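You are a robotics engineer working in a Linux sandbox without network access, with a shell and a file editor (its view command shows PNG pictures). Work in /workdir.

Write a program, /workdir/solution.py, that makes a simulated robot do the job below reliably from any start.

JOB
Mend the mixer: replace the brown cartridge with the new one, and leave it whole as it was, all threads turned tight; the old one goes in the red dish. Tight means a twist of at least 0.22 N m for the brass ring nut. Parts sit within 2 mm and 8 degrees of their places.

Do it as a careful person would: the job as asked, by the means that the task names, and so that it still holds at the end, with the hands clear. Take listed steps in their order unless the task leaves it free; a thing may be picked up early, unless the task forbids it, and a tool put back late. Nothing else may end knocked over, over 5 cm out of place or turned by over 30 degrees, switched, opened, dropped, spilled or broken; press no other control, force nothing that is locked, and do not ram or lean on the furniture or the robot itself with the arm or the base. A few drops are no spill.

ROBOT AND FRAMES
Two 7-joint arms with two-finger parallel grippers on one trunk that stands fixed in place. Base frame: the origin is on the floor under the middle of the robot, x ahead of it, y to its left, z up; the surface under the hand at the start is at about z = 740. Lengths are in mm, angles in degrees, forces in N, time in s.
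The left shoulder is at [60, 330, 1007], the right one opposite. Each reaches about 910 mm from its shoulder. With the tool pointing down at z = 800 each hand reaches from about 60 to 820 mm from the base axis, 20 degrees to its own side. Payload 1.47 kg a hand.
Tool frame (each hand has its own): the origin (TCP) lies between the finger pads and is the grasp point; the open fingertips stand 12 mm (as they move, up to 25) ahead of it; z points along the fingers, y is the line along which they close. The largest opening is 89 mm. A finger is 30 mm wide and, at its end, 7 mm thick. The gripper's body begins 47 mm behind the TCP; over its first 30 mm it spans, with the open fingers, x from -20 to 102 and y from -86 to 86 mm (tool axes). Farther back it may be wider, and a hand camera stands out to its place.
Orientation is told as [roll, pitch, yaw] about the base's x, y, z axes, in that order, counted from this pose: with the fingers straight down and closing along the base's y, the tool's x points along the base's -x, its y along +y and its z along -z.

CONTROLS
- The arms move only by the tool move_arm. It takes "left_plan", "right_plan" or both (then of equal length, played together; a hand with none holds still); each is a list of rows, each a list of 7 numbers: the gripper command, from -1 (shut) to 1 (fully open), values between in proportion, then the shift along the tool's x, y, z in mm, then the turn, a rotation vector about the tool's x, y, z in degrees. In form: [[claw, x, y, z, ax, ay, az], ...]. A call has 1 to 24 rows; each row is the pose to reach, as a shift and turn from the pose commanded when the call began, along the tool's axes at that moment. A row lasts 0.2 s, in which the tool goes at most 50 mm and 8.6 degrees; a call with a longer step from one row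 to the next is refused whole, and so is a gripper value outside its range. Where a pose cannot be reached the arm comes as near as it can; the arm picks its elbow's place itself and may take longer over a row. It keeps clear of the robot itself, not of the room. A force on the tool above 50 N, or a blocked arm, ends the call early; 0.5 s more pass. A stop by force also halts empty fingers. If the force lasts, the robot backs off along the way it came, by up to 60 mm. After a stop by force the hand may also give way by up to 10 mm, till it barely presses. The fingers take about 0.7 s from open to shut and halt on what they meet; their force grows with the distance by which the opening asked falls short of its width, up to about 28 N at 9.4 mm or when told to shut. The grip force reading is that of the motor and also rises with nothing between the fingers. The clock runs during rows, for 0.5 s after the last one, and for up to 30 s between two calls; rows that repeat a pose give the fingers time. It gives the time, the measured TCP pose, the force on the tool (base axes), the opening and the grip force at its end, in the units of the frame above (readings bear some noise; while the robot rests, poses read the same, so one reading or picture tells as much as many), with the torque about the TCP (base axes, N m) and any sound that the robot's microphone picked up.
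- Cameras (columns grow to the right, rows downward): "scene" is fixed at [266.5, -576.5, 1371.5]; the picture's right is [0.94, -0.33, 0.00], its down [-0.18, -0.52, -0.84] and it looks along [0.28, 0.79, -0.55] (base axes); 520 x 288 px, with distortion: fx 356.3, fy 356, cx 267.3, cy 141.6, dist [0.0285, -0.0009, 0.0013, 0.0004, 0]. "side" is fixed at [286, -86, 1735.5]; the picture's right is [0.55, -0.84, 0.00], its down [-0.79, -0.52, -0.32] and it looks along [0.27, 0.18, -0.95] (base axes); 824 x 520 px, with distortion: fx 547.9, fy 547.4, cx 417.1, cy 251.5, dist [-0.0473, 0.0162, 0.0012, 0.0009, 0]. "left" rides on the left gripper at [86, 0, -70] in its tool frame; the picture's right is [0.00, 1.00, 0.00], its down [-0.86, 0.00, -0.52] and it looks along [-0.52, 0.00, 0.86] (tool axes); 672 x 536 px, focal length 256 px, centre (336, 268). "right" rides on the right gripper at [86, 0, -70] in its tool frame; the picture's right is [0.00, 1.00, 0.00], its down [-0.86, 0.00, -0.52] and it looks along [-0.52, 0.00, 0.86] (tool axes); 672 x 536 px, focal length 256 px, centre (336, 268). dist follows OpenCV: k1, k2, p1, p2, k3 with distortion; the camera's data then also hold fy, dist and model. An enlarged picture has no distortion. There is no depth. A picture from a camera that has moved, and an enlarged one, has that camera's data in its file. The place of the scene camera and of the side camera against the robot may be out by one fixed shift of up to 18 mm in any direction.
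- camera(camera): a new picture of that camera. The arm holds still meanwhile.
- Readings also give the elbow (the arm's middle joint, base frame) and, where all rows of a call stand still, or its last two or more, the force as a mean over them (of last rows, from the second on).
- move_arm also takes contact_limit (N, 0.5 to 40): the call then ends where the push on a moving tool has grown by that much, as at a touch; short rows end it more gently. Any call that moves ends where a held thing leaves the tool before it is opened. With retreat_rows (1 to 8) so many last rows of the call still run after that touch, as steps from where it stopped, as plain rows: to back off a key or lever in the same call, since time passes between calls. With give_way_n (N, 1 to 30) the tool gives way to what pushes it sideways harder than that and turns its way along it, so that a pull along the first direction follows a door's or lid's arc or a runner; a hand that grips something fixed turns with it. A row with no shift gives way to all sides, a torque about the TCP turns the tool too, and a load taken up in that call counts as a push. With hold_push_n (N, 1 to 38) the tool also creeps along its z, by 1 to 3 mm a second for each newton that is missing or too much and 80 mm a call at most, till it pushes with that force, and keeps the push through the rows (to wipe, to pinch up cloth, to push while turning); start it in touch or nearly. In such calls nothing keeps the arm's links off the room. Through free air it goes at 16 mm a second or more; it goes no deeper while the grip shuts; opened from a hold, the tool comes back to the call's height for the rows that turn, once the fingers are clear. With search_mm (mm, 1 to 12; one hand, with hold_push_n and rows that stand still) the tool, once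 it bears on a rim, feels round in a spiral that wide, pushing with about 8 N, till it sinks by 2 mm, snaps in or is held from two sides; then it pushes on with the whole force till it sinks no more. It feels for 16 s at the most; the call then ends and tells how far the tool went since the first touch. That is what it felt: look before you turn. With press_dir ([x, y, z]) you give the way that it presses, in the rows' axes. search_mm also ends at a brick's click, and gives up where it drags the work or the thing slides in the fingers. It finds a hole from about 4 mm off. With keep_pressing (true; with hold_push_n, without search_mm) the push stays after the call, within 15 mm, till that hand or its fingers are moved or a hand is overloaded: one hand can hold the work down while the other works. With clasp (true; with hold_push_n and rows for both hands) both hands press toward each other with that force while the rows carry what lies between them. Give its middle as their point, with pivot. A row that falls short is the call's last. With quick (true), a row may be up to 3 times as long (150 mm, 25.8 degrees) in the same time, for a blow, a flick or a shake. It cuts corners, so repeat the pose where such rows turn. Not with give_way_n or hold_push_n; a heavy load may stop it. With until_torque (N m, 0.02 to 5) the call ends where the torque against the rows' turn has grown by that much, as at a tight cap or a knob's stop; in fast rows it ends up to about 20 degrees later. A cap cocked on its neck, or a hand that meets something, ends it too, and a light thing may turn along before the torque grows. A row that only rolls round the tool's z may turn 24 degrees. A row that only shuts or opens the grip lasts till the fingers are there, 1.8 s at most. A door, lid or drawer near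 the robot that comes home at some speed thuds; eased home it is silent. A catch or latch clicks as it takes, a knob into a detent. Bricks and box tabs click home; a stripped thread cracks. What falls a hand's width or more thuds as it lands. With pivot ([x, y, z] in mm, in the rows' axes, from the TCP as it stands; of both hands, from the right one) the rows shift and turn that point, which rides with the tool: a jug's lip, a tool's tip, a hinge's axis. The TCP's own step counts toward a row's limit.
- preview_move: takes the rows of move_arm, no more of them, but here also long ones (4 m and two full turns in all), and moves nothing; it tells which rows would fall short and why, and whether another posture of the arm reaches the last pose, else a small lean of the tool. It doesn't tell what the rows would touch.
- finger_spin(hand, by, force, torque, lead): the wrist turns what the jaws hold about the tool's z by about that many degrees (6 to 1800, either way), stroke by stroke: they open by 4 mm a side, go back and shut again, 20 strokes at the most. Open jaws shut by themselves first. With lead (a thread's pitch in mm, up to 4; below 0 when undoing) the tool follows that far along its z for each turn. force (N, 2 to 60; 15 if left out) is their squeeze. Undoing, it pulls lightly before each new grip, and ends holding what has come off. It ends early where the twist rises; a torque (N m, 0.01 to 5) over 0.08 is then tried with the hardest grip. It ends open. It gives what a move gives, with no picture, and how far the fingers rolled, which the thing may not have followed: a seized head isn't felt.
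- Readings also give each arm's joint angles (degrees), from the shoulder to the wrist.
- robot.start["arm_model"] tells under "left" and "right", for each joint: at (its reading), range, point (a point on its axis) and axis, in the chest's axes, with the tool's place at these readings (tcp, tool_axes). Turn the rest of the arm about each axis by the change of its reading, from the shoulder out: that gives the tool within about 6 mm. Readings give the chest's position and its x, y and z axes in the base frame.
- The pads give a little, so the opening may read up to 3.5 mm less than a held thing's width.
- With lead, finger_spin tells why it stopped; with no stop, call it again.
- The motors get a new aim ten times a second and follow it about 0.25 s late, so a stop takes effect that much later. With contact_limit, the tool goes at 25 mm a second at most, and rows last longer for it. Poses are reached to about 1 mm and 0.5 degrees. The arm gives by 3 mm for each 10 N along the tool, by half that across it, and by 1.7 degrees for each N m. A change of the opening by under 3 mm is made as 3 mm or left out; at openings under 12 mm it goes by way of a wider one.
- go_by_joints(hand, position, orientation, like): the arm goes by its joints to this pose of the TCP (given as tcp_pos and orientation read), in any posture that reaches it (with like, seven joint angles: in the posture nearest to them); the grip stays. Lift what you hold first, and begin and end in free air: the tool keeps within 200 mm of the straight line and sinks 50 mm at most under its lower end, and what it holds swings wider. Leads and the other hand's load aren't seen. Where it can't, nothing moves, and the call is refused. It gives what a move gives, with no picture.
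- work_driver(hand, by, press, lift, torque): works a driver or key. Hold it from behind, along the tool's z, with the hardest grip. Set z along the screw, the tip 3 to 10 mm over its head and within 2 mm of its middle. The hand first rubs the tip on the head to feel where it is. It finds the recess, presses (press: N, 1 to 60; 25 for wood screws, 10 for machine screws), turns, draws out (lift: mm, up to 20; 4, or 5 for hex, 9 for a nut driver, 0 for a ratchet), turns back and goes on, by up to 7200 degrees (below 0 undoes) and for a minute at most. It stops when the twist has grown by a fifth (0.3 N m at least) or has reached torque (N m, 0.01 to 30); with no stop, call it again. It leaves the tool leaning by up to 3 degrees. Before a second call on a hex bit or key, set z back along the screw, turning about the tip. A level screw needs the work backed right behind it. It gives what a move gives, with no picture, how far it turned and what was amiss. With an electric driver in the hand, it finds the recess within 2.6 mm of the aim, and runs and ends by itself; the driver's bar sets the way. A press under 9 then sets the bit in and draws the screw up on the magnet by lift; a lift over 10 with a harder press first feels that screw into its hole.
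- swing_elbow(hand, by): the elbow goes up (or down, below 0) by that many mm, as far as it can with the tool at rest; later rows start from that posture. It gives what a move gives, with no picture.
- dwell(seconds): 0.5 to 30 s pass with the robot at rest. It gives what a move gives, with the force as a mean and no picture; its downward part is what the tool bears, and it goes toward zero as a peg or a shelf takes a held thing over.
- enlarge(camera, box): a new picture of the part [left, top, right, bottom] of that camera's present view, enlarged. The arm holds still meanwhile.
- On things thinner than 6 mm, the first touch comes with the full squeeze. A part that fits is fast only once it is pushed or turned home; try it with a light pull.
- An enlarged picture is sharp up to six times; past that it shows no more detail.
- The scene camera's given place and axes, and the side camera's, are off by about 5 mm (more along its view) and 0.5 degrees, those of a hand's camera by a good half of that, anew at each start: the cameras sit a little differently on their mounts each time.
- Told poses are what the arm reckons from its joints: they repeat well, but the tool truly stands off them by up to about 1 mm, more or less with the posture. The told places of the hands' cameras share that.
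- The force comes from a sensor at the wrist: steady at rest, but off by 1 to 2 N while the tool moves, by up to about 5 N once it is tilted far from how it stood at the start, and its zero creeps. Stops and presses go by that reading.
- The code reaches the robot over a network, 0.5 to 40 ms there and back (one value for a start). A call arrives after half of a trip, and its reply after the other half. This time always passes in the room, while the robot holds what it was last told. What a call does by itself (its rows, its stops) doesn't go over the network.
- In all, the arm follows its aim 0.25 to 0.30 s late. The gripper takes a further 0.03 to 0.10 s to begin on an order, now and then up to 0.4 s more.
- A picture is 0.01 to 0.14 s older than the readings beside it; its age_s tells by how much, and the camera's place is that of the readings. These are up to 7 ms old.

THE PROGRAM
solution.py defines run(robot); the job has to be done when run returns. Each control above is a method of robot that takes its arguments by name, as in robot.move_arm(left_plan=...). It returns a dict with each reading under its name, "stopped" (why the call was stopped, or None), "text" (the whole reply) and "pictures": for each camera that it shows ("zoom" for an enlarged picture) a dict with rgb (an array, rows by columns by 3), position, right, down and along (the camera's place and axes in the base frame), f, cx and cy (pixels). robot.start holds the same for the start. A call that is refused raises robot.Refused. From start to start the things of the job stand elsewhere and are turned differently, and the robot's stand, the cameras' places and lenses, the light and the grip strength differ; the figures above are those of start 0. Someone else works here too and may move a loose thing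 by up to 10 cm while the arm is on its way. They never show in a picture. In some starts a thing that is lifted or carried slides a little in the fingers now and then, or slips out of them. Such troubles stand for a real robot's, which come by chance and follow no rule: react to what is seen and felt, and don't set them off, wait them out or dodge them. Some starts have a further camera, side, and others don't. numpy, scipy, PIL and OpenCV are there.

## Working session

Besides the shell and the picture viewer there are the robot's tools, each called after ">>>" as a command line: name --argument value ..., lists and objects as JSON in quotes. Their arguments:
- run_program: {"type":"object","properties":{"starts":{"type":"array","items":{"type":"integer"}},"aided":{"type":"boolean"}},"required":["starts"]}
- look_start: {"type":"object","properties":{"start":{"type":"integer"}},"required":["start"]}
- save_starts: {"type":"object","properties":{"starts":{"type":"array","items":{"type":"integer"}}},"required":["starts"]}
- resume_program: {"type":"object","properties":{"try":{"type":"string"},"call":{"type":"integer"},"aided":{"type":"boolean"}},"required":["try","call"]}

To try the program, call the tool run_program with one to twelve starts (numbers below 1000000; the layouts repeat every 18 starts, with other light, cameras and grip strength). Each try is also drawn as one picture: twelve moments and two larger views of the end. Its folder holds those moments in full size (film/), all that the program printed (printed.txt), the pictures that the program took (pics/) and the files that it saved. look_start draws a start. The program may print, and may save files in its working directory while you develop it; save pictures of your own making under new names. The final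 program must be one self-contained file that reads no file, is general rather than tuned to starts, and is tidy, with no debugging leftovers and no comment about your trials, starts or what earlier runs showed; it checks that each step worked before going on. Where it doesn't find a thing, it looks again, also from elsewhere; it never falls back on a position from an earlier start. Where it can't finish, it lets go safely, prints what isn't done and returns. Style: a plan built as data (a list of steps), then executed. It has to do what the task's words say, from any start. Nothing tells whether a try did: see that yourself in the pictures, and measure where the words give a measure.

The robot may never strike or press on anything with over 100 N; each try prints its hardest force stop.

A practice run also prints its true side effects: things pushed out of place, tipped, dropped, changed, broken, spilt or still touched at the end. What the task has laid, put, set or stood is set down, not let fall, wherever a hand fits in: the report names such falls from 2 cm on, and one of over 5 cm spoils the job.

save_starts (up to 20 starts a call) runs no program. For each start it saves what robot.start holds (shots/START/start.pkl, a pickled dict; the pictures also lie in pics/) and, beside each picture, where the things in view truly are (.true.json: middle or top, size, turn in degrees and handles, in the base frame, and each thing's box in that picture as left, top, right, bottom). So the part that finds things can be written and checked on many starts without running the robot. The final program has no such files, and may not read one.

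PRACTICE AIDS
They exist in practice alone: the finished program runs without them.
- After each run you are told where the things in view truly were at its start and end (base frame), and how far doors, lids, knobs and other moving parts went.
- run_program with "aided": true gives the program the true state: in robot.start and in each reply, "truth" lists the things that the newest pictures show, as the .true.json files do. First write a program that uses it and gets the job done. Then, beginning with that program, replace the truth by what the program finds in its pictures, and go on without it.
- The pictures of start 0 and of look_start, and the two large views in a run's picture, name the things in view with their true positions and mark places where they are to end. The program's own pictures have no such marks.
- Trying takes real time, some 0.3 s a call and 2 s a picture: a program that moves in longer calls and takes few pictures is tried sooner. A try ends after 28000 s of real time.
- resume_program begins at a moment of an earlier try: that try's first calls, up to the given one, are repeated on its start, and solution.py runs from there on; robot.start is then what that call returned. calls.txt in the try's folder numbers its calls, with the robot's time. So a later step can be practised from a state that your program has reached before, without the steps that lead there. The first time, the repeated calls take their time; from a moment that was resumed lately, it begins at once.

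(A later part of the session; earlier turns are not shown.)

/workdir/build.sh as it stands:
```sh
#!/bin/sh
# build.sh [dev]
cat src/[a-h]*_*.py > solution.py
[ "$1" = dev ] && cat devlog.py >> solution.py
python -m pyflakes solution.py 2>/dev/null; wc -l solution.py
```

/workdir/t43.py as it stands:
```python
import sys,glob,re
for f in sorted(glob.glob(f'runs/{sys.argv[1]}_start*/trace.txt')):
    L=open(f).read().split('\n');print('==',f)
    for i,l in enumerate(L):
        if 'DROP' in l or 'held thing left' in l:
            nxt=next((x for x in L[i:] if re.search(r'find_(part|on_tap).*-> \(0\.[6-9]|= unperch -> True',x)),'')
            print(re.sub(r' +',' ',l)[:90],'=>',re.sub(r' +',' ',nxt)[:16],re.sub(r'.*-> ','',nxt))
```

```bash
cd /workdir; cat runs/032_start12/printed.txt; grep -v "find_flat\|find_on_tap\|settle\|turn_nut" runs/032_start12/trace.txt | cut -c1-200 | head -130
```

```text
   3  647.6 travel(left, T[330.0, 330.1, 1096.9, 30.0, 0.0, 0.0], 89.00) -> None at T[331.4, 330.9, 1096.4, 29.7, -0.2, -0.1] w 88.9 F [0.2, -1.0, -0.2] tw 0.01 
   4  649.8 travel(right, T[330.0, -329.9, 1096.9, -30.0, 0.0, 0.0], 89.00) -> None at T[330.3, -329.8, 1097.3, -30.2, 0.2, -0.0] w 88.9 F [-0.7, -0.1, 0.1] tw 0.01 
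   4  649.8 carry_out(set the new cartridge in)
   4  649.8   locate(new cartridge)
   4  649.8     inspect_tap()
   5  655.2       travel(left, T[626.5, -10.1, 940.0, -6.0, 0.0, 0.0], 89.00) -> None at T[626.4, -10.7, 940.2, -6.2, 0.0, 0.0] w 88.9 F [0.2, -1.1, -0.2] tw 0.01 
   8  657.2       travel(left, T[626.8, -11.1, 940.0, -6.0, 0.0, 0.0], 89.00) -> None at T[627.1, -10.9, 940.4, -6.1, 0.0, 0.0] w 88.9 F [-0.1, -1.0, 0.0] tw 0.00 
  11  661.6       travel(left, T[626.5, -10.8, 940.0, 84.0, 0.0, 0.0], 89.00) -> None at T[626.5, -11.6, 940.1, 83.8, 0.0, 0.0] w 88.9 F [0.1, -1.1, 0.2] tw 0.00 
  14  665.8       travel(left, T[627.8, -10.2, 940.0, 174.1, 0.0, 0.0], 89.00) -> None at T[627.9, -10.8, 940.0, 173.9, 0.2, 0.0] w 88.9 F [-0.2, -1.0, -0.2] tw 0.01 
  16  665.8     !! inspect_tap: Trouble('the new cartridge is not seen in its place on the tap')
  18  673.0     travel(left, T[603.8, 39.3, 959.0, 1.9, 0.0, 0.0], 89.00) -> None at T[604.5, 38.8, 959.9, 1.6, -0.3, -0.1] w 88.9 F [0.1, -1.0, 0.1] tw 0.01 
  19  673.0     candidates(new cartridge, list1, [603.8, 39.3, 769.0]) -> list2
  20  673.0     find_part(new cartridge, P[571.8, 79.3, 749.0, -179.5, 0.0]) -> (0.16, P[564.8, 89.2, 749.0, 81.5, 0.0])
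  21  673.0     find_part(new cartridge, P[579.8, 61.3, 749.0, -179.5, 0.0]) -> (0.17, P[583.5, 60.7, 749.0, 20.3, 0.0])
  21  673.0     candidates(new cartridge, list24, [603.8, 39.3, 769.0]) -> list5
  22  673.0     find_part(new cartridge, P[559.1, 45.5, 792.5, 15.0, 90.0]) -> (0.23, P[560.4, 43.4, 792.5, 23.3, 90.0])
  23  673.0     find_part(new cartridge, P[568.8, 102.2, 766.5, -60.0, 90.0]) -> (0.24, P[572.3, 101.2, 766.5, -71.6, 90.0])
  24  673.0     find_part(new cartridge, P[575.6, 102.0, 766.5, -105.0, 90.0]) -> (0.23, P[573.0, 105.4, 766.5, -89.1, 90.0])
  25  673.0     find_part(new cartridge, P[589.6, 42.6, 766.5, 105.0, 90.0]) -> (0.20, P[591.8, 47.6, 766.5, 94.8, 90.0])
  26  673.0     find_part(new cartridge, P[566.0, 124.0, 766.5, -75.0, 90.0]) -> (0.18, P[564.5, 124.0, 766.5, -76.7, 90.0])
  27  683.2     travel(left, T[603.8, 39.3, 959.0, 91.9, 0.0, 0.0], 89.00) -> None at T[604.3, 39.7, 959.5, 91.7, 0.0, -0.1] w 88.9 F [-0.2, -0.9, 0.1] tw 0.00 
  28  683.2     candidates(new cartridge, list1, [603.8, 39.3, 769.0]) -> list0
  28  683.2     candidates(new cartridge, list24, [603.8, 39.3, 769.0]) -> list5
  29  683.2     find_part(new cartridge, P[623.8, 71.3, 766.5, 180.0, 90.0]) -> (0.17, P[615.9, 85.6, 766.5, -163.5, 90.0])
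  30  683.2     find_part(new cartridge, P[596.8, 42.4, 766.5, 120.0, 90.0]) -> (0.25, P[590.0, 42.2, 766.5, 109.4, 90.0])
  31  683.2     find_part(new cartridge, P[626.5, 65.1, 792.5, -165.0, 90.0]) -> (0.23, P[620.6, 65.3, 792.5, -162.5, 90.0])
  32  683.2     find_part(new cartridge, P[537.8, 71.3, 766.5, 0.0, 90.0]) -> (0.19, P[535.7, 70.9, 766.5, 5.1, 90.0])
  33  683.2     find_part(new cartridge, P[592.5, 83.1, 766.5, -165.0, 90.0]) -> (0.19, P[591.2, 67.5, 766.5, -177.3, 90.0])
  34  692.4     travel(left, T[608.4, -135.7, 951.6, -9.4, -13.8, -8.2], 89.00) -> None at T[607.7, -136.1, 951.4, -9.6, -14.0, -8.0] w 88.9 F [0.1, -1.0, 0.1] tw 0.05 
  35  692.4     candidates(new cartridge, list1, [648.3, -169.7, 769.0]) -> list0
  35  692.4     candidates(new cartridge, list24, [648.3, -169.7, 769.0]) -> list0
  35  692.4     unperch(new cartridge)
  36  696.9       travel(left, T[627.0, -9.8, 940.0, -0.9, 0.0, 0.0], 89.00) -> None at T[627.6, -9.9, 940.4, -1.3, -0.1, 0.1] w 88.9 F [0.2, -0.9, 0.1] tw 0.01 
  37  700.2       touch(left, T[627.0, -9.8, 885.7, -0.9, 0.0, 0.0], 4, 4) -> False at T[627.1, -10.5, 885.3, -1.3, -0.1, 0.1] w 88.9 F [0.1, -1.1, 0.1] tw 0.01 
  38  701.8       grip(left, 23.00) -> None at T[627.3, -10.3, 886.3, -1.3, -0.1, 0.1] w 22.8 F [0.1, -1.0, -0.1] tw 0.00 
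  39  703.1       grip(left, 89.00) -> None at T[627.3, -10.3, 886.2, -1.3, -0.1, 0.1] w 88.5 F [0.0, -1.0, 0.1] tw 0.01 
  40  704.3     = unperch -> False
  41  706.0     travel(left, T[603.8, 39.3, 959.0, 1.9, 0.0, 0.0], 89.00) -> None at T[604.0, 39.8, 959.9, 1.5, -0.1, -0.0] w 88.5 F [-0.1, -1.3, 0.0] tw 0.01 
  42  706.0     candidates(new cartridge, list123, [603.8, 39.3, 769.0]) -> list5 cpu 5.3
  43  706.0     find_part(new cartridge, P[577.3, 84.1, 761.4, -84.7, 45.0]) -> (0.78, P[575.5, 86.4, 761.2, -80.2, 49.7])
  43  706.0   inspect_tap()
  44  714.5     travel(left, T[627.0, -9.8, 940.0, -5.9, 0.0, 0.0], 89.00) -> None at T[627.3, -10.1, 939.7, -6.1, -0.2, 0.0] w 88.5 F [0.0, -0.9, 0.0] tw 0.00 
  46  714.5   = inspect_tap -> 
  46  714.5   locate(new cartridge)
  46  714.5   choose(new cartridge, list1) -> None
  46  714.5   parking(new cartridge) -> list288
  46  714.5   choose(new cartridge, list288) -> Move(86 left hold T[-14.1, 0.0, 61.9, 0.0, -42.0, 0.0] -> P[532.3, 163.4, 749.0, -100.0, 0.0])
  46  714.5   pick(new cartridge, Move(86 left hold T[-14.1, 0.0, 61.9, 0.0, -42.0, 0.0] -> P[532.3, 163.4, 749.0, -100.0, 0.0]))
  49  727.5     travel(left, T[582.0, 48.9, 860.0, -80.2, 7.7, 0.0], 46.00) -> None at T[582.4, 49.5, 860.6, -80.4, 7.8, 0.1] w 45.8 F [0.0, -1.1, 0.1] tw -0.01 
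  50  727.5     find_part(new cartridge, P[575.5, 86.4, 761.2, -80.2, 49.7]) -> (0.75, P[575.4, 86.0, 759.4, -79.9, 49.4])
  53  732.7     touch(left, T[582.0, 48.8, 810.5, -79.9, 7.4, 0.0], 5, 5) -> False at T[581.1, 49.0, 810.3, -79.9, 7.1, 0.0] w 45.8 F [-0.1, -1.3, -0.1] tw -0.01 
  54  732.7     find_part(new cartridge, P[575.4, 86.0, 759.4, -79.9, 49.4]) -> (0.77, P[575.1, 85.5, 759.4, -80.0, 50.3])
  57  736.6     grip(left, 0) -> None at T[581.2, 47.0, 809.9, -79.9, 8.5, 0.1] w 24.1 F [0.0, -1.1, 0.1] tw 0.00 
  57  736.6     lift(left, new cartridge, 35.00)
  58  738.9       touch(left, T[581.8, 47.5, 844.8, -80.0, 8.3, -0.0], 9, 4) -> False at T[581.9, 47.2, 844.7, -79.9, 8.4, 0.1] w 24.1 F [-0.2, -1.4, -0.6] tw -0.02 
  59  738.9       find_in_hand(P[575.9, 85.6, 794.1, -80.0, 50.2]) -> (0.57, P[575.5, 88.2, 797.0, -81.8, 53.4])
  59  738.9       look_in_hand(left) -> True hold T[-13.5, 1.1, 61.7, 0.3, -45.0, -2.1]
  59  738.9     = lift -> True
  59  738.9   = pick -> True
  59  738.9   put(left)
  60  743.4     travel(left, T[535.8, 176.5, 845.7, -99.7, -45.0, -2.1]) -> None at T[535.1, 176.5, 845.9, -99.5, -45.0, -2.1] w 24.1 F [0.1, -1.3, -0.6] tw 0.05 
  61  743.4     find_in_hand(P[531.7, 163.3, 784.2, -99.8, 0.0]) -> (0.62, P[531.3, 161.4, 783.5, -99.7, 1.3])
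  61  743.4     look_in_hand(left) -> True hold T[-14.1, 1.3, 62.8, 0.2, -43.7, -2.2]
  63  748.8     touch(left, T[536.0, 177.1, 800.8, -99.8, -43.7, -2.2], 3, 2.50) -> True at T[536.2, 177.2, 811.7, -100.0, -43.5, -2.2] w 24.1 F [0.0, -1.2, 0.1] tw 0.06 
  63  748.8     lower(left, T[536.0, 177.1, 811.8, -99.8, -43.7, -2.2], 4) -> -0.06 at T[536.2, 177.2, 811.7, -100.0, -43.5, -2.2] w 24.1 F [0.0, -1.2, 0.1] tw 0.06 
  63  748.8     release(left, P[532.3, 163.4, 749.0, -100.0, 0.0])
  64  750.1       grip(left, 46.00) -> None at T[535.4, 176.6, 811.7, -100.0, -43.5, -2.2] w 45.8 F [0.2, -1.4, -0.2] tw 0.03 
  66  751.3     find_part(new cartridge, P[532.3, 163.4, 749.0, -100.0, 0.0]) -> (0.77, P[532.2, 163.2, 748.7, -163.4, 0.0])
  66  751.3   = put -> True
  66  751.3   locate(new cartridge)
  66  751.3   locate(new cartridge)
  66  751.3   choose(new cartridge, list1) -> Move(6 left hold P[0.0, -0.0, 66.4, -0.0, 180.0] -> P[626.4, -10.4, 819.0, -179.9, 0.0])
  66  751.3   pick(new cartridge, Move(6 left hold P[0.0, -0.0, 66.4, -0.0, 180.0] -> P[626.4, -10.4, 819.0, -179.9, 0.0]))
  68  762.7     travel(left, T[532.2, 163.2, 864.1, 16.6, 0.0, 0.0], 46.00) -> None at T[532.6, 164.5, 864.3, 17.0, 0.1, 0.2] w 45.8 F [0.1, -1.5, 0.0] tw 0.02 
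  69  762.7     find_part(new cartridge, P[532.2, 163.2, 748.7, -163.4, 0.0]) -> (0.77, P[533.4, 164.3, 748.7, -161.5, 0.0])
  71  766.5     touch(left, T[533.4, 164.3, 815.1, 18.5, 0.0, 0.0], 5, 5) -> False at T[533.1, 163.4, 814.5, 18.2, 0.0, 0.0] w 45.8 F [-0.2, -1.3, -0.2] tw 0.01 
  72  766.5     find_part(new cartridge, P[533.4, 164.3, 748.7, -161.5, 0.0]) -> (0.83, P[533.5, 164.2, 748.4, -161.7, 0.0])
  74  768.9     grip(left, 0) -> None at T[534.0, 164.2, 814.8, 18.2, 0.0, 0.0] w 24.1 F [-0.2, -1.0, 0.3] tw 0.01 
  74  768.9     lift(left, new cartridge, 35.00)
  75  771.3       touch(left, T[533.5, 164.2, 849.8, 18.3, 0.0, 0.0], 9, 4) -> False at T[533.8, 164.1, 850.2, 18.2, 0.0, 0.0] w 24.1 F [0.0, -1.2, -0.4] tw 0.01 
  76  771.3       find_in_hand(P[533.3, 164.1, 783.8, -161.7, 0.0]) -> (0.78, P[533.8, 164.3, 783.7, -161.4, 0.8])
  76  771.3       look_in_hand(left) -> True hold P[0.1, -0.7, 66.5, -0.4, 179.2]
  76  771.3     = lift -> True
  76  771.3   = pick -> True
  76  771.3   insert(left)
  77  776.6     travel(left, T[626.3, -9.7, 938.5, -0.3, -0.1, -0.8]) -> None at T[626.5, -9.5, 939.6, 0.0, -0.1, -1.2] w 24.1 F [-0.2, -1.4, -0.5] tw 0.02 
  78  776.6     find_in_hand(P[626.7, -10.7, 873.1, -179.6, 0.4]) -> (0.79, P[626.4, -10.7, 872.9, 180.0, 0.6])
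  78  776.6     look_in_hand(left) -> True hold T[0.4, -0.7, 66.7, -180.0, -0.5, -0.8]
  81  781.0     touch(left, T[626.0, -9.6, 917.7, 0.2, -0.5, -0.8], 5, 4) -> False at T[626.4, -8.4, 917.7, 0.1, -0.6, -0.8] w 24.1 F [1.4, -1.1, -0.8] tw 0.01 
  86  787.5     touch(left, T[626.0, -9.6, 874.7, 0.2, -0.5, -0.8], 3, 2.50) -> True at T[626.3, -9.7, 887.0, 0.6, -0.7, -1.1] w 24.1 F [3.4, -2.6, -1.8] tw 0.02 
  86  787.5     lower(left, T[626.0, -9.6, 885.7, 0.2, -0.5, -0.8], 2.20) -> 1.28 at T[626.3, -9.7, 887.0, 0.6, -0.7, -1.1] w 24.1 F [3.4, -2.6, -1.8] tw 0.02 
  86  787.5     release(left, P[626.4, -10.4, 819.0, -179.9, 0.0])
  87  788.6       grip(left, 46.00) -> None at T[625.0, -9.7, 887.0, 0.6, -0.3, -0.8] w 45.5 F [-0.2, -1.5, 0.2] tw 0.01 
  88  789.8   inspect_tap()
  89  791.5     travel(left, T[626.4, -10.4, 940.0, -6.0, 0.0, 0.0], 89.00) -> None at T[626.7, -9.9, 940.2, -6.1, 0.1, 0.2] w 88.9 F [0.1, -1.2, 0.0] tw 0.01 
  91  791.5   = inspect_tap -> 
  91  791.5 carry_out(screw the ring nut tight)
  91  791.5   locate(ring nut)
  91  791.5   inspect_tap()
  92  793.5     travel(left, T[627.3, -10.5, 940.0, -6.0, 0.0, 0.0], 89.00) -> None at T[627.5, -10.5, 940.3, -6.1, 0.1, 0.2] w 88.9 F [0.2, -1.3, 0.1] tw 0.01 
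  94  793.5   = inspect_tap -> 
  94  793.5   locate(ring nut)
  94  793.5   choose(ring nut, list1) -> Move(6 left hold P[-0.0, -0.0, 31.5, 30.0, 180.0] -> P[627.3, -10.5, 853.5, -179.7, 0.0])
  94  793.5   pick(ring nut, Move(6 left hold P[-0.0, -0.0, 31.5, 30.0, 180.0] -> P[627.3, -10.5, 853.5, -179.7, 0.0]))
  95  797.9     travel(left, T[581.7, 238.3, 810.5, 38.8, 0.0, 0.0], 60.60) -> None at T[582.1, 239.3, 811.1, 38.4, 0.2, 0.1] w 60.9 F [-0.3, -1.4, 0.1] tw 0.01 
  96  797.9     find_part(ring nut, P[581.7, 238.3, 749.0, -171.2, 0.0]) -> (0.94, P[582.6, 238.1, 748.7, -170.8, 0.0])
  98  800.7     touch(left, T[582.6, 238.1, 780.2, 39.2, 0.0, 0.0], 5, 5) -> False at T[582.7, 238.2, 780.4, 39.4, -0.3, 0.2] w 60.9 F [-0.1, -0.9, 0.2] tw 0.00 
  99  800.7     find_part(ring nut, P[582.6, 238.1, 748.7, -170.8, 0.0]) -> (0.94, P[582.7, 238.1, 748.4, -171.0, 0.0])
 100  802.4     grip(left, 0) -> None at T[582.5, 238.0, 780.6, 39.4, -0.3, 0.1] w 38.5 F [0.0, -1.4, -0.1] tw 0.00 
 100  802.4     lift(left, ring nut, 35.00)
 101  804.8       touch(left, T[582.6, 238.1, 815.2, 39.2, 0.0, 0.0], 7, 4) -> False at T[582.8, 237.4, 814.8, 39.3, -0.3, 0.1] w 38.5 F [0.0, -1.1, -0.7] tw 0.01 
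 102  804.8       find_in_hand(P[583.0, 237.5, 782.6, -171.1, 0.0]) -> (0.81, P[583.6, 237.6, 782.3, -171.3, 0.1])
 102  804.8       look_in_hand(left) -> True hold P[0.9, 0.0, 32.5, 30.6, 179.7]
 102  804.8     = lift -> True
 102  804.8   = pick -> True
 102  804.8   insert(left)
 103  810.1     travel(left, T[626.4, -10.5, 941.5, 30.8, -0.3, 0.0]) -> None at T[627.6, -11.3, 941.1, 31.2, -0.3, 0.1] w 38.5 F [-0.1, -1.5, -0.7] tw 0.01 
 104  810.1     find_in_hand(P[628.5, -11.2, 908.6, -179.4, 0.1]) -> (0.76, P[630.2, -10.2, 907.2, -179.1, 1.3])
 104  810.1     look_in_hand(left) -> True hold T[2.0, 0.7, 34.0, -149.7, 1.0, 0.0]
 107  814.4     touch(left, T[625.3, -11.2, 912.0, 30.5, 1.0, 0.0], 5, 4) -> False at T[625.3, -10.9, 911.9, 30.5, 0.8, 0.3] w 38.5 F [0.1, -1.4, -0.5] tw 0.02 
 112  820.6     touch(left, T[625.3, -11.2, 876.5, 30.5, 1.0, 0.0], 3, 2.50) -> True at T[627.0, -10.4, 885.0, 30.6, 0.4, -0.1] w 38.5 F [5.9, -2.4, -2.2] tw 0.01 
 112  820.6     lower(left, T[625.3, -11.2, 887.5, 30.5, 1.0, 0.0], 2.20) -> -2.50 at T[627.0, -10.4, 885.0, 30.6, 0.4, -0.1] w 38.5 F [5.9, -2.4, -2.2] tw 0.01 
 112  820.6     release(left, P[627.3, -10.5, 853.5, -179.7, 0.0])
 113  822.1       grip(left, 60.60) -> None at T[627.0, -10.5, 885.1, 30.5, 0.5, -0.1] w 60.5 F [0.0, -1.3, 0.0] tw 0.01 
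 114  823.4   inspect_tap()
 115  826.4     travel(left, T[627.3, -10.5, 940.0, -6.0, 0.0, 0.0], 89.00) -> None at T[626.3, -10.8, 940.9, -5.8, 0.4, -0.1] w 88.9 F [0.1, -1.4, -0.3] tw 0.01 
 117  826.4   = inspect_tap -> 
 120  838.1   travel(left, T[627.8, -10.8, 939.5, -59.1, 0.0, 0.0], 60.60) -> None at T[626.7, -10.7, 940.9, -59.2, 0.0, -0.4] w 60.9 F [0.1, -1.2, -0.2] tw 0.00 
 121  841.0   touch(left, T[627.8, -10.8, 884.0, -59.1, 0.0, 0.0], 5, 5) -> False at T[626.0, -11.1, 884.7, -59.3, 0.1, -0.4] w 60.5 F [0.1, -1.4, 0.0] tw 0.00 
 122  842.1   grip(left, 52.60) -> None at T[626.1, -11.1, 884.8, -59.3, 0.1, -0.4] w 52.8 F [0.0, -1.6, -0.2] tw 0.01 
```

View /workdir/runs/032_start12/film.png

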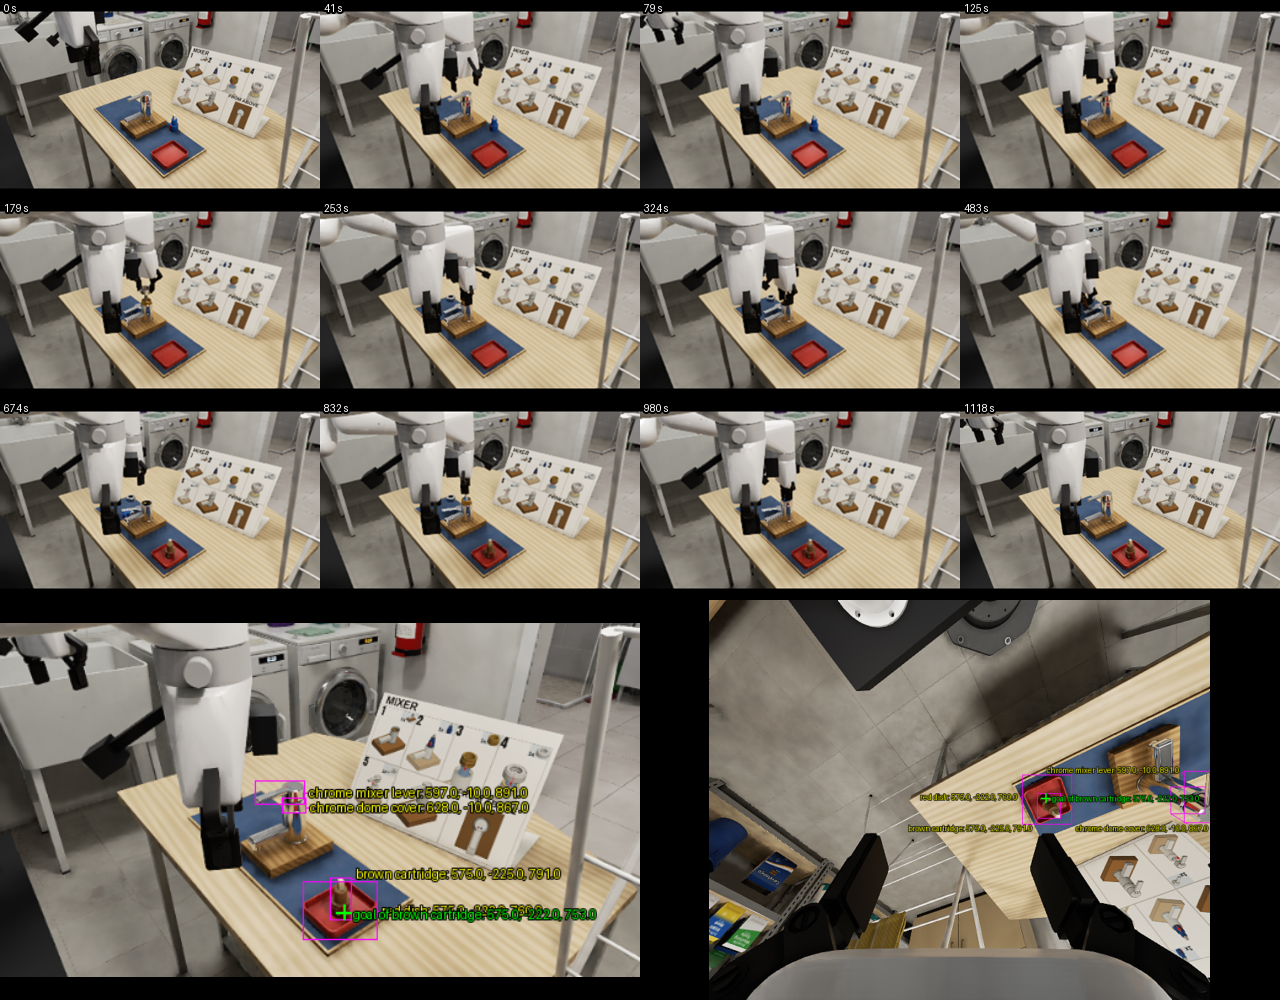

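```bash
cd /workdir; cp -r src src_032; ./build.sh dev; awk 'length>120' src/*
```

```text
1998 solution.py
```

>>> run_program --starts '[96,97,98,99,100,101,102,103,104,105,106,107]'

```text
start 96: the program ran to its end; ended at 613 s after 354 calls; force stops 0; side effects: none; picture: runs/033_start96/film.png
truly, at the start (base frame, mm): new cartridge middle [721.0, -41.0, 787.0], turned 4.0 degrees; chrome dome cover middle [677.0, 140.0, 867.0], turned -90.0 degrees; chrome mixer lever middle [646.0, 140.0, 891.0], turned -90.0 degrees; red dish top [625.0, -72.0, 753.0], turned -90.0 degrees; mixer tap body middle [653.0, 140.0, 803.0], turned -90.0 degrees; blue work board middle [655.0, 140.0, 744.0], turned -90.0 degrees; red dish middle [625.0, -72.0, 760.0], turned -90.0 degrees
truly, at the end (base frame, mm): new cartridge middle [676.0, 141.0, 857.0], turned -88.0 degrees; chrome dome cover middle [677.0, 140.0, 867.0], turned -91.0 degrees; chrome mixer lever middle [646.0, 139.0, 891.0], turned -88.0 degrees; brown cartridge middle [622.0, -71.0, 791.0], turned -88.0 degrees; red dish top [625.0, -72.0, 753.0], turned -90.0 degrees
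The mixer is mended and the old cartridge is in the dish.

start 97: the program ran to its end; ended at 587 s after 332 calls; force stops 0; side effects: none; picture: runs/033_start97/film.png
truly, at the start (base frame, mm): new cartridge middle [505.0, 85.0, 787.0], turned -156.0 degrees; chrome dome cover middle [527.0, 190.0, 867.0], turned -90.0 degrees; chrome mixer lever middle [496.0, 190.0, 891.0], turned -90.0 degrees; red dish top [475.0, -22.0, 753.0], turned -90.0 degrees; red dish middle [475.0, -22.0, 760.0], turned -90.0 degrees; mixer tap body middle [503.0, 190.0, 803.0], turned -90.0 degrees; blue work board middle [505.0, 190.0, 744.0], turned -90.0 degrees
truly, at the end (base frame, mm): new cartridge middle [527.0, 189.0, 857.0], turned -89.0 degrees; chrome dome cover middle [527.0, 189.0, 867.0], turned -89.0 degrees; chrome mixer lever middle [496.0, 189.0, 891.0], turned -89.0 degrees; brown cartridge middle [475.0, -21.0, 791.0], turned -90.0 degrees; red dish top [475.0, -22.0, 753.0], turned -90.0 degrees; yellow duster middle [520.0, -557.0, 979.0], its own corners [[513.0, -456.0, 892.0], [507.0, -650.0, 898.0], [538.0, -646.0, 898.0], [522.0, -457.0, 905.0]], 8% lying open; mixer tap body middle [503.0, 190.0, 803.0], turned -90.0 degrees; blue work board middle [505.0, 190.0, 744.0], turned -90.0 degrees
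The mixer is mended and the old cartridge is in the dish.

start 98: the program ran to its end; ended at 795 s after 422 calls; force stops 0; side effects: none; picture: runs/033_start98/film.png
truly, at the start (base frame, mm): new cartridge middle [681.0, -17.0, 757.0], turned 95.0 degrees; chrome dome cover middle [527.0, 190.0, 867.0], turned -90.0 degrees; chrome mixer lever middle [496.0, 190.0, 891.0], turned -90.0 degrees; red dish top [475.0, -22.0, 753.0], turned -90.0 degrees; mixer tap body middle [503.0, 190.0, 803.0], turned -90.0 degrees; red dish middle [475.0, -22.0, 760.0], turned -90.0 degrees; blue work board middle [505.0, 190.0, 744.0], turned -90.0 degrees
truly, at the end (base frame, mm): new cartridge middle [527.0, 189.0, 857.0], turned -92.0 degrees; chrome dome cover middle [528.0, 190.0, 867.0], turned -90.0 degrees; chrome mixer lever middle [497.0, 190.0, 891.0], turned -91.0 degrees; brown cartridge middle [474.0, -22.0, 791.0], turned -89.0 degrees; red dish top [475.0, -22.0, 753.0], turned -90.0 degrees; yellow duster middle [520.0, -557.0, 979.0], its own corners [[513.0, -457.0, 892.0], [506.0, -651.0, 898.0], [537.0, -646.0, 898.0], [522.0, -457.0, 905.0]], 8% lying open; mixer tap body middle [504.0, 190.0, 803.0], turned -90.0 degrees; blue work board middle [505.0, 190.0, 744.0], turned -90.0 degrees
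stand the new cartridge ready: the new cartridge slipped out of the fingers
pull off the lever: the lever slipped out of the fingers
snap the lever on: the lever slipped out of the fingers
The mixer is mended and the old cartridge is in the dish.

start 99: the program ran to its end; ended at 668 s after 385 calls; force stops 0; side effects: none; picture: runs/033_start99/film.png
truly, at the start (base frame, mm): new cartridge middle [702.0, -61.0, 787.0], turned -143.0 degrees; chrome dome cover middle [627.0, 90.0, 867.0], turned -90.0 degrees; chrome mixer lever middle [596.0, 90.0, 891.0], turned -90.0 degrees; red dish top [575.0, -122.0, 753.0], turned -90.0 degrees; mixer tap body middle [603.0, 90.0, 803.0], turned -90.0 degrees; blue work board middle [605.0, 90.0, 744.0], turned -90.0 degrees; red dish middle [575.0, -122.0, 760.0], turned -90.0 degrees
truly, at the end (base frame, mm): new cartridge middle [627.0, 89.0, 857.0], turned -89.0 degrees; chrome dome cover middle [628.0, 90.0, 867.0], turned -90.0 degrees; chrome mixer lever middle [597.0, 89.0, 891.0], turned -88.0 degrees; brown cartridge middle [574.0, -122.0, 791.0], turned -88.0 degrees; red dish top [576.0, -122.0, 753.0], turned -90.0 degrees
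set the new cartridge in: the new cartridge has slid too far in the fingers
The mixer is mended and the old cartridge is in the dish.

start 100: the program ran to its end; ended at 559 s after 322 calls; force stops 0; side effects: none; picture: runs/033_start100/film.png
truly, at the start (base frame, mm): new cartridge middle [703.0, 29.0, 787.0], turned -141.0 degrees; chrome dome cover middle [627.0, 190.0, 867.0], turned -90.0 degrees; chrome mixer lever middle [596.0, 190.0, 891.0], turned -90.0 degrees; red dish top [575.0, -22.0, 753.0], turned -90.0 degrees; red dish middle [575.0, -22.0, 760.0], turned -90.0 degrees; mixer tap body middle [603.0, 190.0, 803.0], turned -90.0 degrees; blue work board middle [605.0, 190.0, 744.0], turned -90.0 degrees
truly, at the end (base frame, mm): new cartridge middle [626.0, 190.0, 857.0], turned -88.0 degrees; chrome dome cover middle [628.0, 190.0, 867.0], turned -90.0 degrees; chrome mixer lever middle [596.0, 189.0, 891.0], turned -88.0 degrees; brown cartridge middle [575.0, -24.0, 791.0], turned -89.0 degrees; red dish top [575.0, -22.0, 753.0], turned -90.0 degrees; yellow duster middle [620.0, -557.0, 979.0], its own corners [[613.0, -456.0, 892.0], [607.0, -650.0, 898.0], [638.0, -646.0, 898.0], [622.0, -457.0, 905.0]], 8% lying open; mixer tap body middle [604.0, 190.0, 803.0], turned -90.0 degrees
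The mixer is mended and the old cartridge is in the dish.

start 101: the program ran to its end; ended at 633 s after 367 calls; force stops 0; side effects: none; picture: runs/033_start101/film.png
truly, at the start (base frame, mm): new cartridge middle [688.0, -154.0, 787.0], turned -112.0 degrees; chrome dome cover middle [627.0, 40.0, 867.0], turned -90.0 degrees; chrome mixer lever middle [596.0, 40.0, 891.0], turned -90.0 degrees; red dish top [575.0, -172.0, 753.0], turned -90.0 degrees; red dish middle [575.0, -172.0, 760.0], turned -90.0 degrees; mixer tap body middle [603.0, 40.0, 803.0], turned -90.0 degrees; blue work board middle [605.0, 40.0, 744.0], turned -90.0 degrees
truly, at the end (base frame, mm): new cartridge middle [628.0, 40.0, 857.0], turned -89.0 degrees; chrome dome cover middle [628.0, 39.0, 867.0], turned -95.0 degrees; chrome mixer lever middle [597.0, 39.0, 891.0], turned -89.0 degrees; brown cartridge middle [573.0, -171.0, 791.0], turned -109.0 degrees; red dish top [576.0, -173.0, 753.0], turned -90.0 degrees; red dish middle [576.0, -173.0, 760.0], turned -90.0 degrees
The mixer is mended and the old cartridge is in the dish.

start 102: the program ran to its end; ended at 733 s after 406 calls; force stops 0; side effects: none; picture: runs/033_start102/film.png
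truly, at the start (base frame, mm): new cartridge middle [690.0, -114.0, 787.0], turned -99.0 degrees; chrome dome cover middle [627.0, -10.0, 867.0], turned -90.0 degrees; chrome mixer lever middle [596.0, -10.0, 891.0], turned -90.0 degrees; red dish top [575.0, -222.0, 753.0], turned -90.0 degrees; red dish middle [575.0, -222.0, 760.0], turned -90.0 degrees; mixer tap body middle [603.0, -10.0, 803.0], turned -90.0 degrees; blue work board middle [605.0, -10.0, 744.0], turned -90.0 degrees
truly, at the end (base frame, mm): new cartridge middle [627.0, -10.0, 857.0], turned -90.0 degrees; chrome dome cover middle [628.0, -10.0, 867.0], turned -91.0 degrees; chrome mixer lever middle [597.0, -11.0, 891.0], turned -89.0 degrees; brown cartridge middle [571.0, -220.0, 791.0], turned -83.0 degrees; red dish top [576.0, -222.0, 753.0], turned -90.0 degrees; red dish middle [576.0, -222.0, 760.0], turned -90.0 degrees
stand the new cartridge ready: the new cartridge slipped out of the fingers
The mixer is mended and the old cartridge is in the dish.

start 103: the program ran to its end; ended at 652 s after 376 calls; force stops 0; side effects: none; picture: runs/033_start103/film.png
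truly, at the start (base frame, mm): new cartridge middle [696.0, -62.0, 787.0], turned -100.0 degrees; chrome dome cover middle [627.0, 90.0, 867.0], turned -90.0 degrees; chrome mixer lever middle [596.0, 90.0, 891.0], turned -90.0 degrees; red dish top [575.0, -122.0, 753.0], turned -90.0 degrees; red dish middle [575.0, -122.0, 760.0], turned -90.0 degrees; mixer tap body middle [603.0, 90.0, 803.0], turned -90.0 degrees
truly, at the end (base frame, mm): new cartridge middle [626.0, 89.0, 857.0], turned -90.0 degrees; chrome dome cover middle [627.0, 90.0, 867.0], turned -90.0 degrees; chrome mixer lever middle [596.0, 90.0, 891.0], turned -90.0 degrees; brown cartridge middle [574.0, -124.0, 791.0], turned -89.0 degrees; red dish top [575.0, -122.0, 753.0], turned -90.0 degrees
snap the dome on: the dome slipped out of the fingers
The mixer is mended and the old cartridge is in the dish.

start 104: the program ran to its end; ended at 636 s after 353 calls; force stops 0; side effects: none; picture: runs/033_start104/film.png
truly, at the start (base frame, mm): new cartridge middle [755.0, -84.0, 778.0], turned 111.0 degrees; chrome dome cover middle [627.0, 90.0, 867.0], turned -90.0 degrees; chrome mixer lever middle [596.0, 90.0, 891.0], turned -90.0 degrees; red dish top [575.0, -122.0, 753.0], turned -90.0 degrees; mixer tap body middle [603.0, 90.0, 803.0], turned -90.0 degrees; blue work board middle [605.0, 90.0, 744.0], turned -90.0 degrees
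truly, at the end (base frame, mm): new cartridge middle [627.0, 89.0, 857.0], turned -91.0 degrees; chrome dome cover middle [628.0, 90.0, 867.0], turned -91.0 degrees; chrome mixer lever middle [596.0, 90.0, 891.0], turned -90.0 degrees; brown cartridge middle [573.0, -122.0, 791.0], turned -89.0 degrees; red dish top [575.0, -122.0, 753.0], turned -90.0 degrees
The mixer is mended and the old cartridge is in the dish.

start 105: the program ran to its end; ended at 614 s after 354 calls; force stops 0; side effects: none; picture: runs/033_start105/film.png
truly, at the start (base frame, mm): new cartridge middle [645.0, 21.0, 787.0], turned -166.0 degrees; chrome dome cover middle [677.0, 140.0, 867.0], turned -90.0 degrees; chrome mixer lever middle [646.0, 140.0, 891.0], turned -90.0 degrees; red dish top [701.0, -72.0, 753.0], turned 103.0 degrees
truly, at the end (base frame, mm): new cartridge middle [677.0, 140.0, 857.0], turned -90.0 degrees; chrome dome cover middle [678.0, 140.0, 867.0], turned -90.0 degrees; chrome mixer lever middle [647.0, 140.0, 891.0], turned -90.0 degrees; brown cartridge middle [699.0, -71.0, 791.0], turned -88.0 degrees; red dish top [702.0, -72.0, 753.0], turned 103.0 degrees
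The mixer is mended and the old cartridge is in the dish.

start 106: the program ran to its end; ended at 564 s after 329 calls; force stops 0; side effects: none; picture: runs/033_start106/film.png
truly, at the start (base frame, mm): new cartridge middle [570.0, 21.0, 787.0], turned 104.0 degrees; chrome dome cover middle [577.0, 140.0, 867.0], turned -90.0 degrees; chrome mixer lever middle [546.0, 140.0, 891.0], turned -90.0 degrees; red dish top [525.0, -72.0, 753.0], turned -90.0 degrees; red dish middle [525.0, -72.0, 760.0], turned -90.0 degrees; mixer tap body middle [553.0, 140.0, 803.0], turned -90.0 degrees; blue work board middle [555.0, 140.0, 744.0], turned -90.0 degrees
truly, at the end (base frame, mm): new cartridge middle [576.0, 139.0, 857.0], turned -92.0 degrees; chrome dome cover middle [577.0, 140.0, 867.0], turned -90.0 degrees; chrome mixer lever middle [546.0, 141.0, 891.0], turned -92.0 degrees; brown cartridge middle [525.0, -71.0, 791.0], turned -89.0 degrees; red dish top [525.0, -72.0, 753.0], turned -90.0 degrees; yellow duster middle [570.0, -607.0, 979.0], its own corners [[563.0, -507.0, 892.0], [556.0, -701.0, 898.0], [587.0, -696.0, 898.0], [572.0, -507.0, 905.0]], 8% lying open; mixer tap body middle [553.0, 140.0, 803.0], turned -90.0 degrees
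The mixer is mended and the old cartridge is in the dish.

start 107: the program ran to its end; ended at 685 s after 370 calls; force stops 0; side effects: none; picture: runs/033_start107/film.png
truly, at the start (base frame, mm): new cartridge middle [806.0, 39.0, 758.0], turned -109.0 degrees; chrome dome cover middle [677.0, 140.0, 867.0], turned -90.0 degrees; chrome mixer lever middle [646.0, 140.0, 891.0], turned -90.0 degrees; red dish top [625.0, -72.0, 753.0], turned -90.0 degrees; mixer tap body middle [653.0, 140.0, 803.0], turned -90.0 degrees; blue work board middle [655.0, 140.0, 744.0], turned -90.0 degrees
truly, at the end (base frame, mm): new cartridge middle [676.0, 140.0, 857.0], turned -91.0 degrees; chrome dome cover middle [678.0, 140.0, 867.0], turned -90.0 degrees; chrome mixer lever middle [646.0, 140.0, 891.0], turned -91.0 degrees; brown cartridge middle [620.0, -75.0, 791.0], turned -89.0 degrees; red dish top [625.0, -72.0, 753.0], turned -90.0 degrees
The mixer is mended and the old cartridge is in the dish.
```

```bash
cd /workdir; cat summ.py | head -40; python summ.py 033 2>&1 | cut -c1-260 | head -120
```

```text
import sys,glob,re,pickle,numpy as np
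def P(s): return np.array(eval(s))
for d in sorted(glob.glob(f'runs/{sys.argv[1]}_*')):
    T=open(d+'/trace.txt').read().split('\n');L=pickle.load(open(d+'/log.pkl','rb'))
    tw=[float(re.search(r' tw (\S+)',l)[1]) for l in T if 'turn_nut' in l][-3:]
    seen=[]
    for l in T:
        m=re.search(r'find_on_tap\((.*?)(?:, )?P(\[.*?\])\) -> \((\S+), P(\[.*?\])',l)
        if m: seen.append((m[1],P(m[4])[:2]-P(m[2])[:2],float(m[3])))
    def rel(n,k): 
        x=[s[1] for s in seen if s[0]==n]; return x[k] if x else np.zeros(2)
    F=max(np.linalg.norm(r[s+'_ft_force']) for n,k,r in L for s in('left','right') if s+'_ft_force' in r)
    j1=max(abs(r['left_joint angles'][0]) for n,k,r in L[3:] if 'left_joint angles' in r)
    snaps=[np.round(r['left_ft_force']).astype(int).tolist() for n,k,r in L if 'snap' in str(r.get('heard',''))]
    ev=[l.split()[0]+':'+re.sub(r'\(.*','',l.split()[2]) for l in T if re.search(r'^\s*\d+\s+\S+\s+(unwind|shove)\(',l)]
    print(d[9:],'tw',tw,'dome end-start',np.round(rel('dome',-1)-rel('dome',0),1),'lever',np.round(rel('lever',-1)-rel('lever',0),1),'F %.0f j1 %.0f'%(F,j1),snaps,''.join(r.get('heard','')[:1] for n,k,r in L if r.get('heard')),ev,'minscore',min(s[2] for s in seen))
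start100 tw [0.38, 0.42, 0.53] dome end-start [0.1 0.3] lever [-0.6 -0.1] F 19 j1 59 [[-4, 1, 18], [-3, 1, 18]] ppss [] minscore 0.63
start101 tw [0.31, 0.36, 0.39] dome end-start [0.2 0.3] lever [ 0.4 -0.1] F 21 j1 61 [[-4, 3, 20], [-3, 2, 19]] ppss [] minscore 0.72
start102 tw [0.31, 0.41, 0.49] dome end-start [0.2 0.2] lever [-0.2  0.2] F 20 j1 61 [[0, 3, 19], [0, 0, 19]] tppss [] minscore 0.72
start103 tw [0.35, 0.43, 0.45] dome end-start [ 0.  -0.2] lever [-0.3  0.1] F 21 j1 64 [[-4, 2, 18], [-3, 0, 21]] pptss [] minscore 0.26
start104 tw [0.25, 0.42, 0.46] dome end-start [0.  0.2] lever [0.  0.2] F 19 j1 65 [[-4, 3, 19], [-1, 1, 18]] ppss [] minscore 0.69
start105 tw [0.39, 0.3, 0.35] dome end-start [-0.1  0. ] lever [-0.5  0. ] F 21 j1 51 [[-4, 1, 20], [-4, 2, 19]] ppss [] minscore 0.66
start106 tw [0.36, 0.35, 0.49] dome end-start [0.1 0.1] lever [-0.3  0. ] F 20 j1 64 [[-5, 2, 18], [-3, 1, 20]] ppss [] minscore 0.71
start107 tw [0.32, 0.37, 0.43] dome end-start [0.2 0.6] lever [0.1 0.4] F 19 j1 56 [[-3, 2, 18], [-2, 1, 19]] ppss [] minscore 0.66
start96 tw [0.29, 0.4, 0.32] dome end-start [0.2 0.4] lever [0.6 0.1] F 21 j1 50 [[-4, 1, 20], [-3, 1, 19]] ppss [] minscore 0.7
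start97 tw [0.35, 0.35, 0.48] dome end-start [0.4 0.3] lever [0.3 0.5] F 19 j1 122 [[-4, 2, 18], [-4, 2, 18]] ppss ['122:unwind'] minscore 0.74
start98 tw [0.36, 0.38, 0.35] dome end-start [-0.1 -0.1] lever [-0.1  0.1] F 20 j1 58 [[-4, 1, 18], [-3, 2, 20]] ptpss [] minscore 0.65
start99 tw [0.34, 0.39, 0.49] dome end-start [0.4 0.3] lever [ 0.  -0.1] F 22 j1 64 [[-3, 0, 17], [-2, 1, 21]] ppss [] minscore 0.74
```

View /workdir/runs/033_start98/film.png

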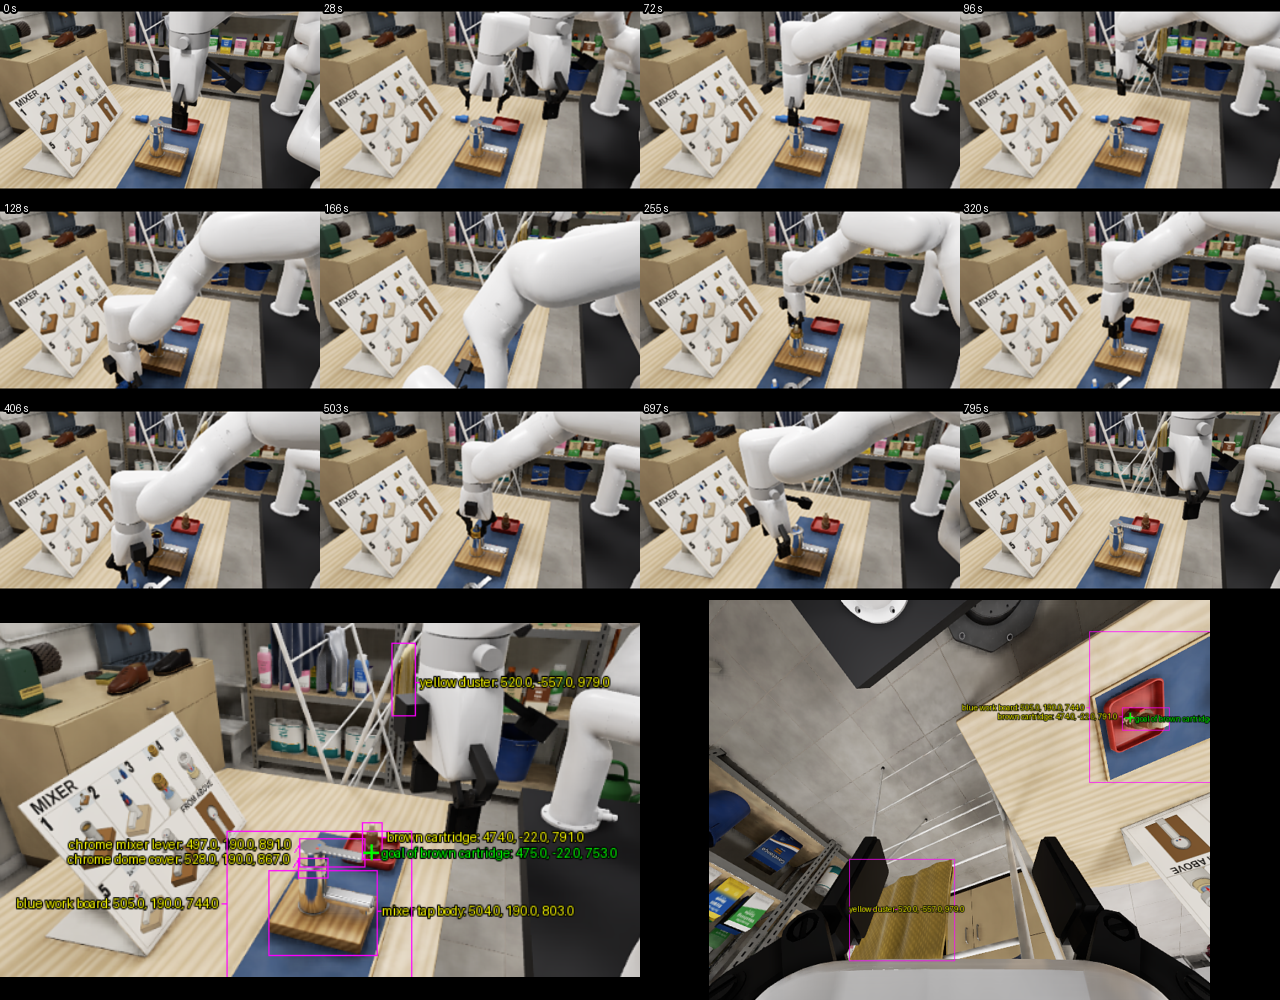

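```bash
cd /workdir; python t43.py 033 2>&1 | cut -c1-220 | head -60; for s in 96 97 98 99 100 101 102 103 104 105 106 107; do echo $s $(grep -c "pick -> False" runs/033_start$s/trace.txt) $(grep -c '!!' runs/033_start$s/trace.txt) $(grep -c 'STOP' runs/033_start$s/trace.txt) $(grep -c 'look_in_hand.*False' runs/033_start$s/trace.txt); done
```

```text
== runs/033_start100/trace.txt
== runs/033_start101/trace.txt
== runs/033_start102/trace.txt
 38 102.0 STOP stopped in row 7 (right hand): the held thing left the tool; the commanded  =>  45 116.1 find_p (0.78, P[689.5, -114.1, 748.9, -156.4, 0.0])
 358 673.3 STOP stopped in row 4 (left hand): the held thing left the tool; the commanded  =>  361 675.1 find_ (0.80, P[628.4, -9.7, 857.0, 179.6, 0.0])
== runs/033_start103/trace.txt
 277 525.6 STOP stopped in row 10 (left hand): the held thing left the tool; the commanded =>  295 547.3 find_ (0.83, P[650.9, 275.2, 749.1, 179.7, 0.0])
== runs/033_start104/trace.txt
 305 577.0 STOP stopped in row 4 (left hand): the held thing left the tool; the commanded  =>  308 578.8 find_ (0.81, P[628.2, 89.5, 857.0, 179.5, 0.0])
== runs/033_start105/trace.txt
== runs/033_start106/trace.txt
== runs/033_start107/trace.txt
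== runs/033_start96/trace.txt
== runs/033_start97/trace.txt
== runs/033_start98/trace.txt
 57 146.6 STOP stopped in row 13 (left hand): the held thing left the tool; the commanded  =>  64 154.8 find_p (0.72, P[461.7, 337.8, 766.5, 83.1, 90.0])
 90 227.1 STOP stopped in row 24 (left hand): the held thing left the tool; the commanded  =>  95 234.2 find_p (0.76, P[494.9, 336.8, 775.0, -118.5, 180.0])
 354 688.9 STOP stopped in row 16 (left hand): the held thing left the tool; the commanded =>  360 697.9 find_ (0.89, P[483.4, 417.2, 774.9, 95.4, 180.0])
== runs/033_start99/trace.txt
96 1 0 1 0
97 0 0 1 0
98 0 6 4 0
99 0 1 1 0
100 0 0 1 0
101 0 0 1 0
102 0 2 3 0
103 0 3 2 0
104 1 0 2 0
105 0 0 1 0
106 0 0 1 0
107 0 0 1 0
```

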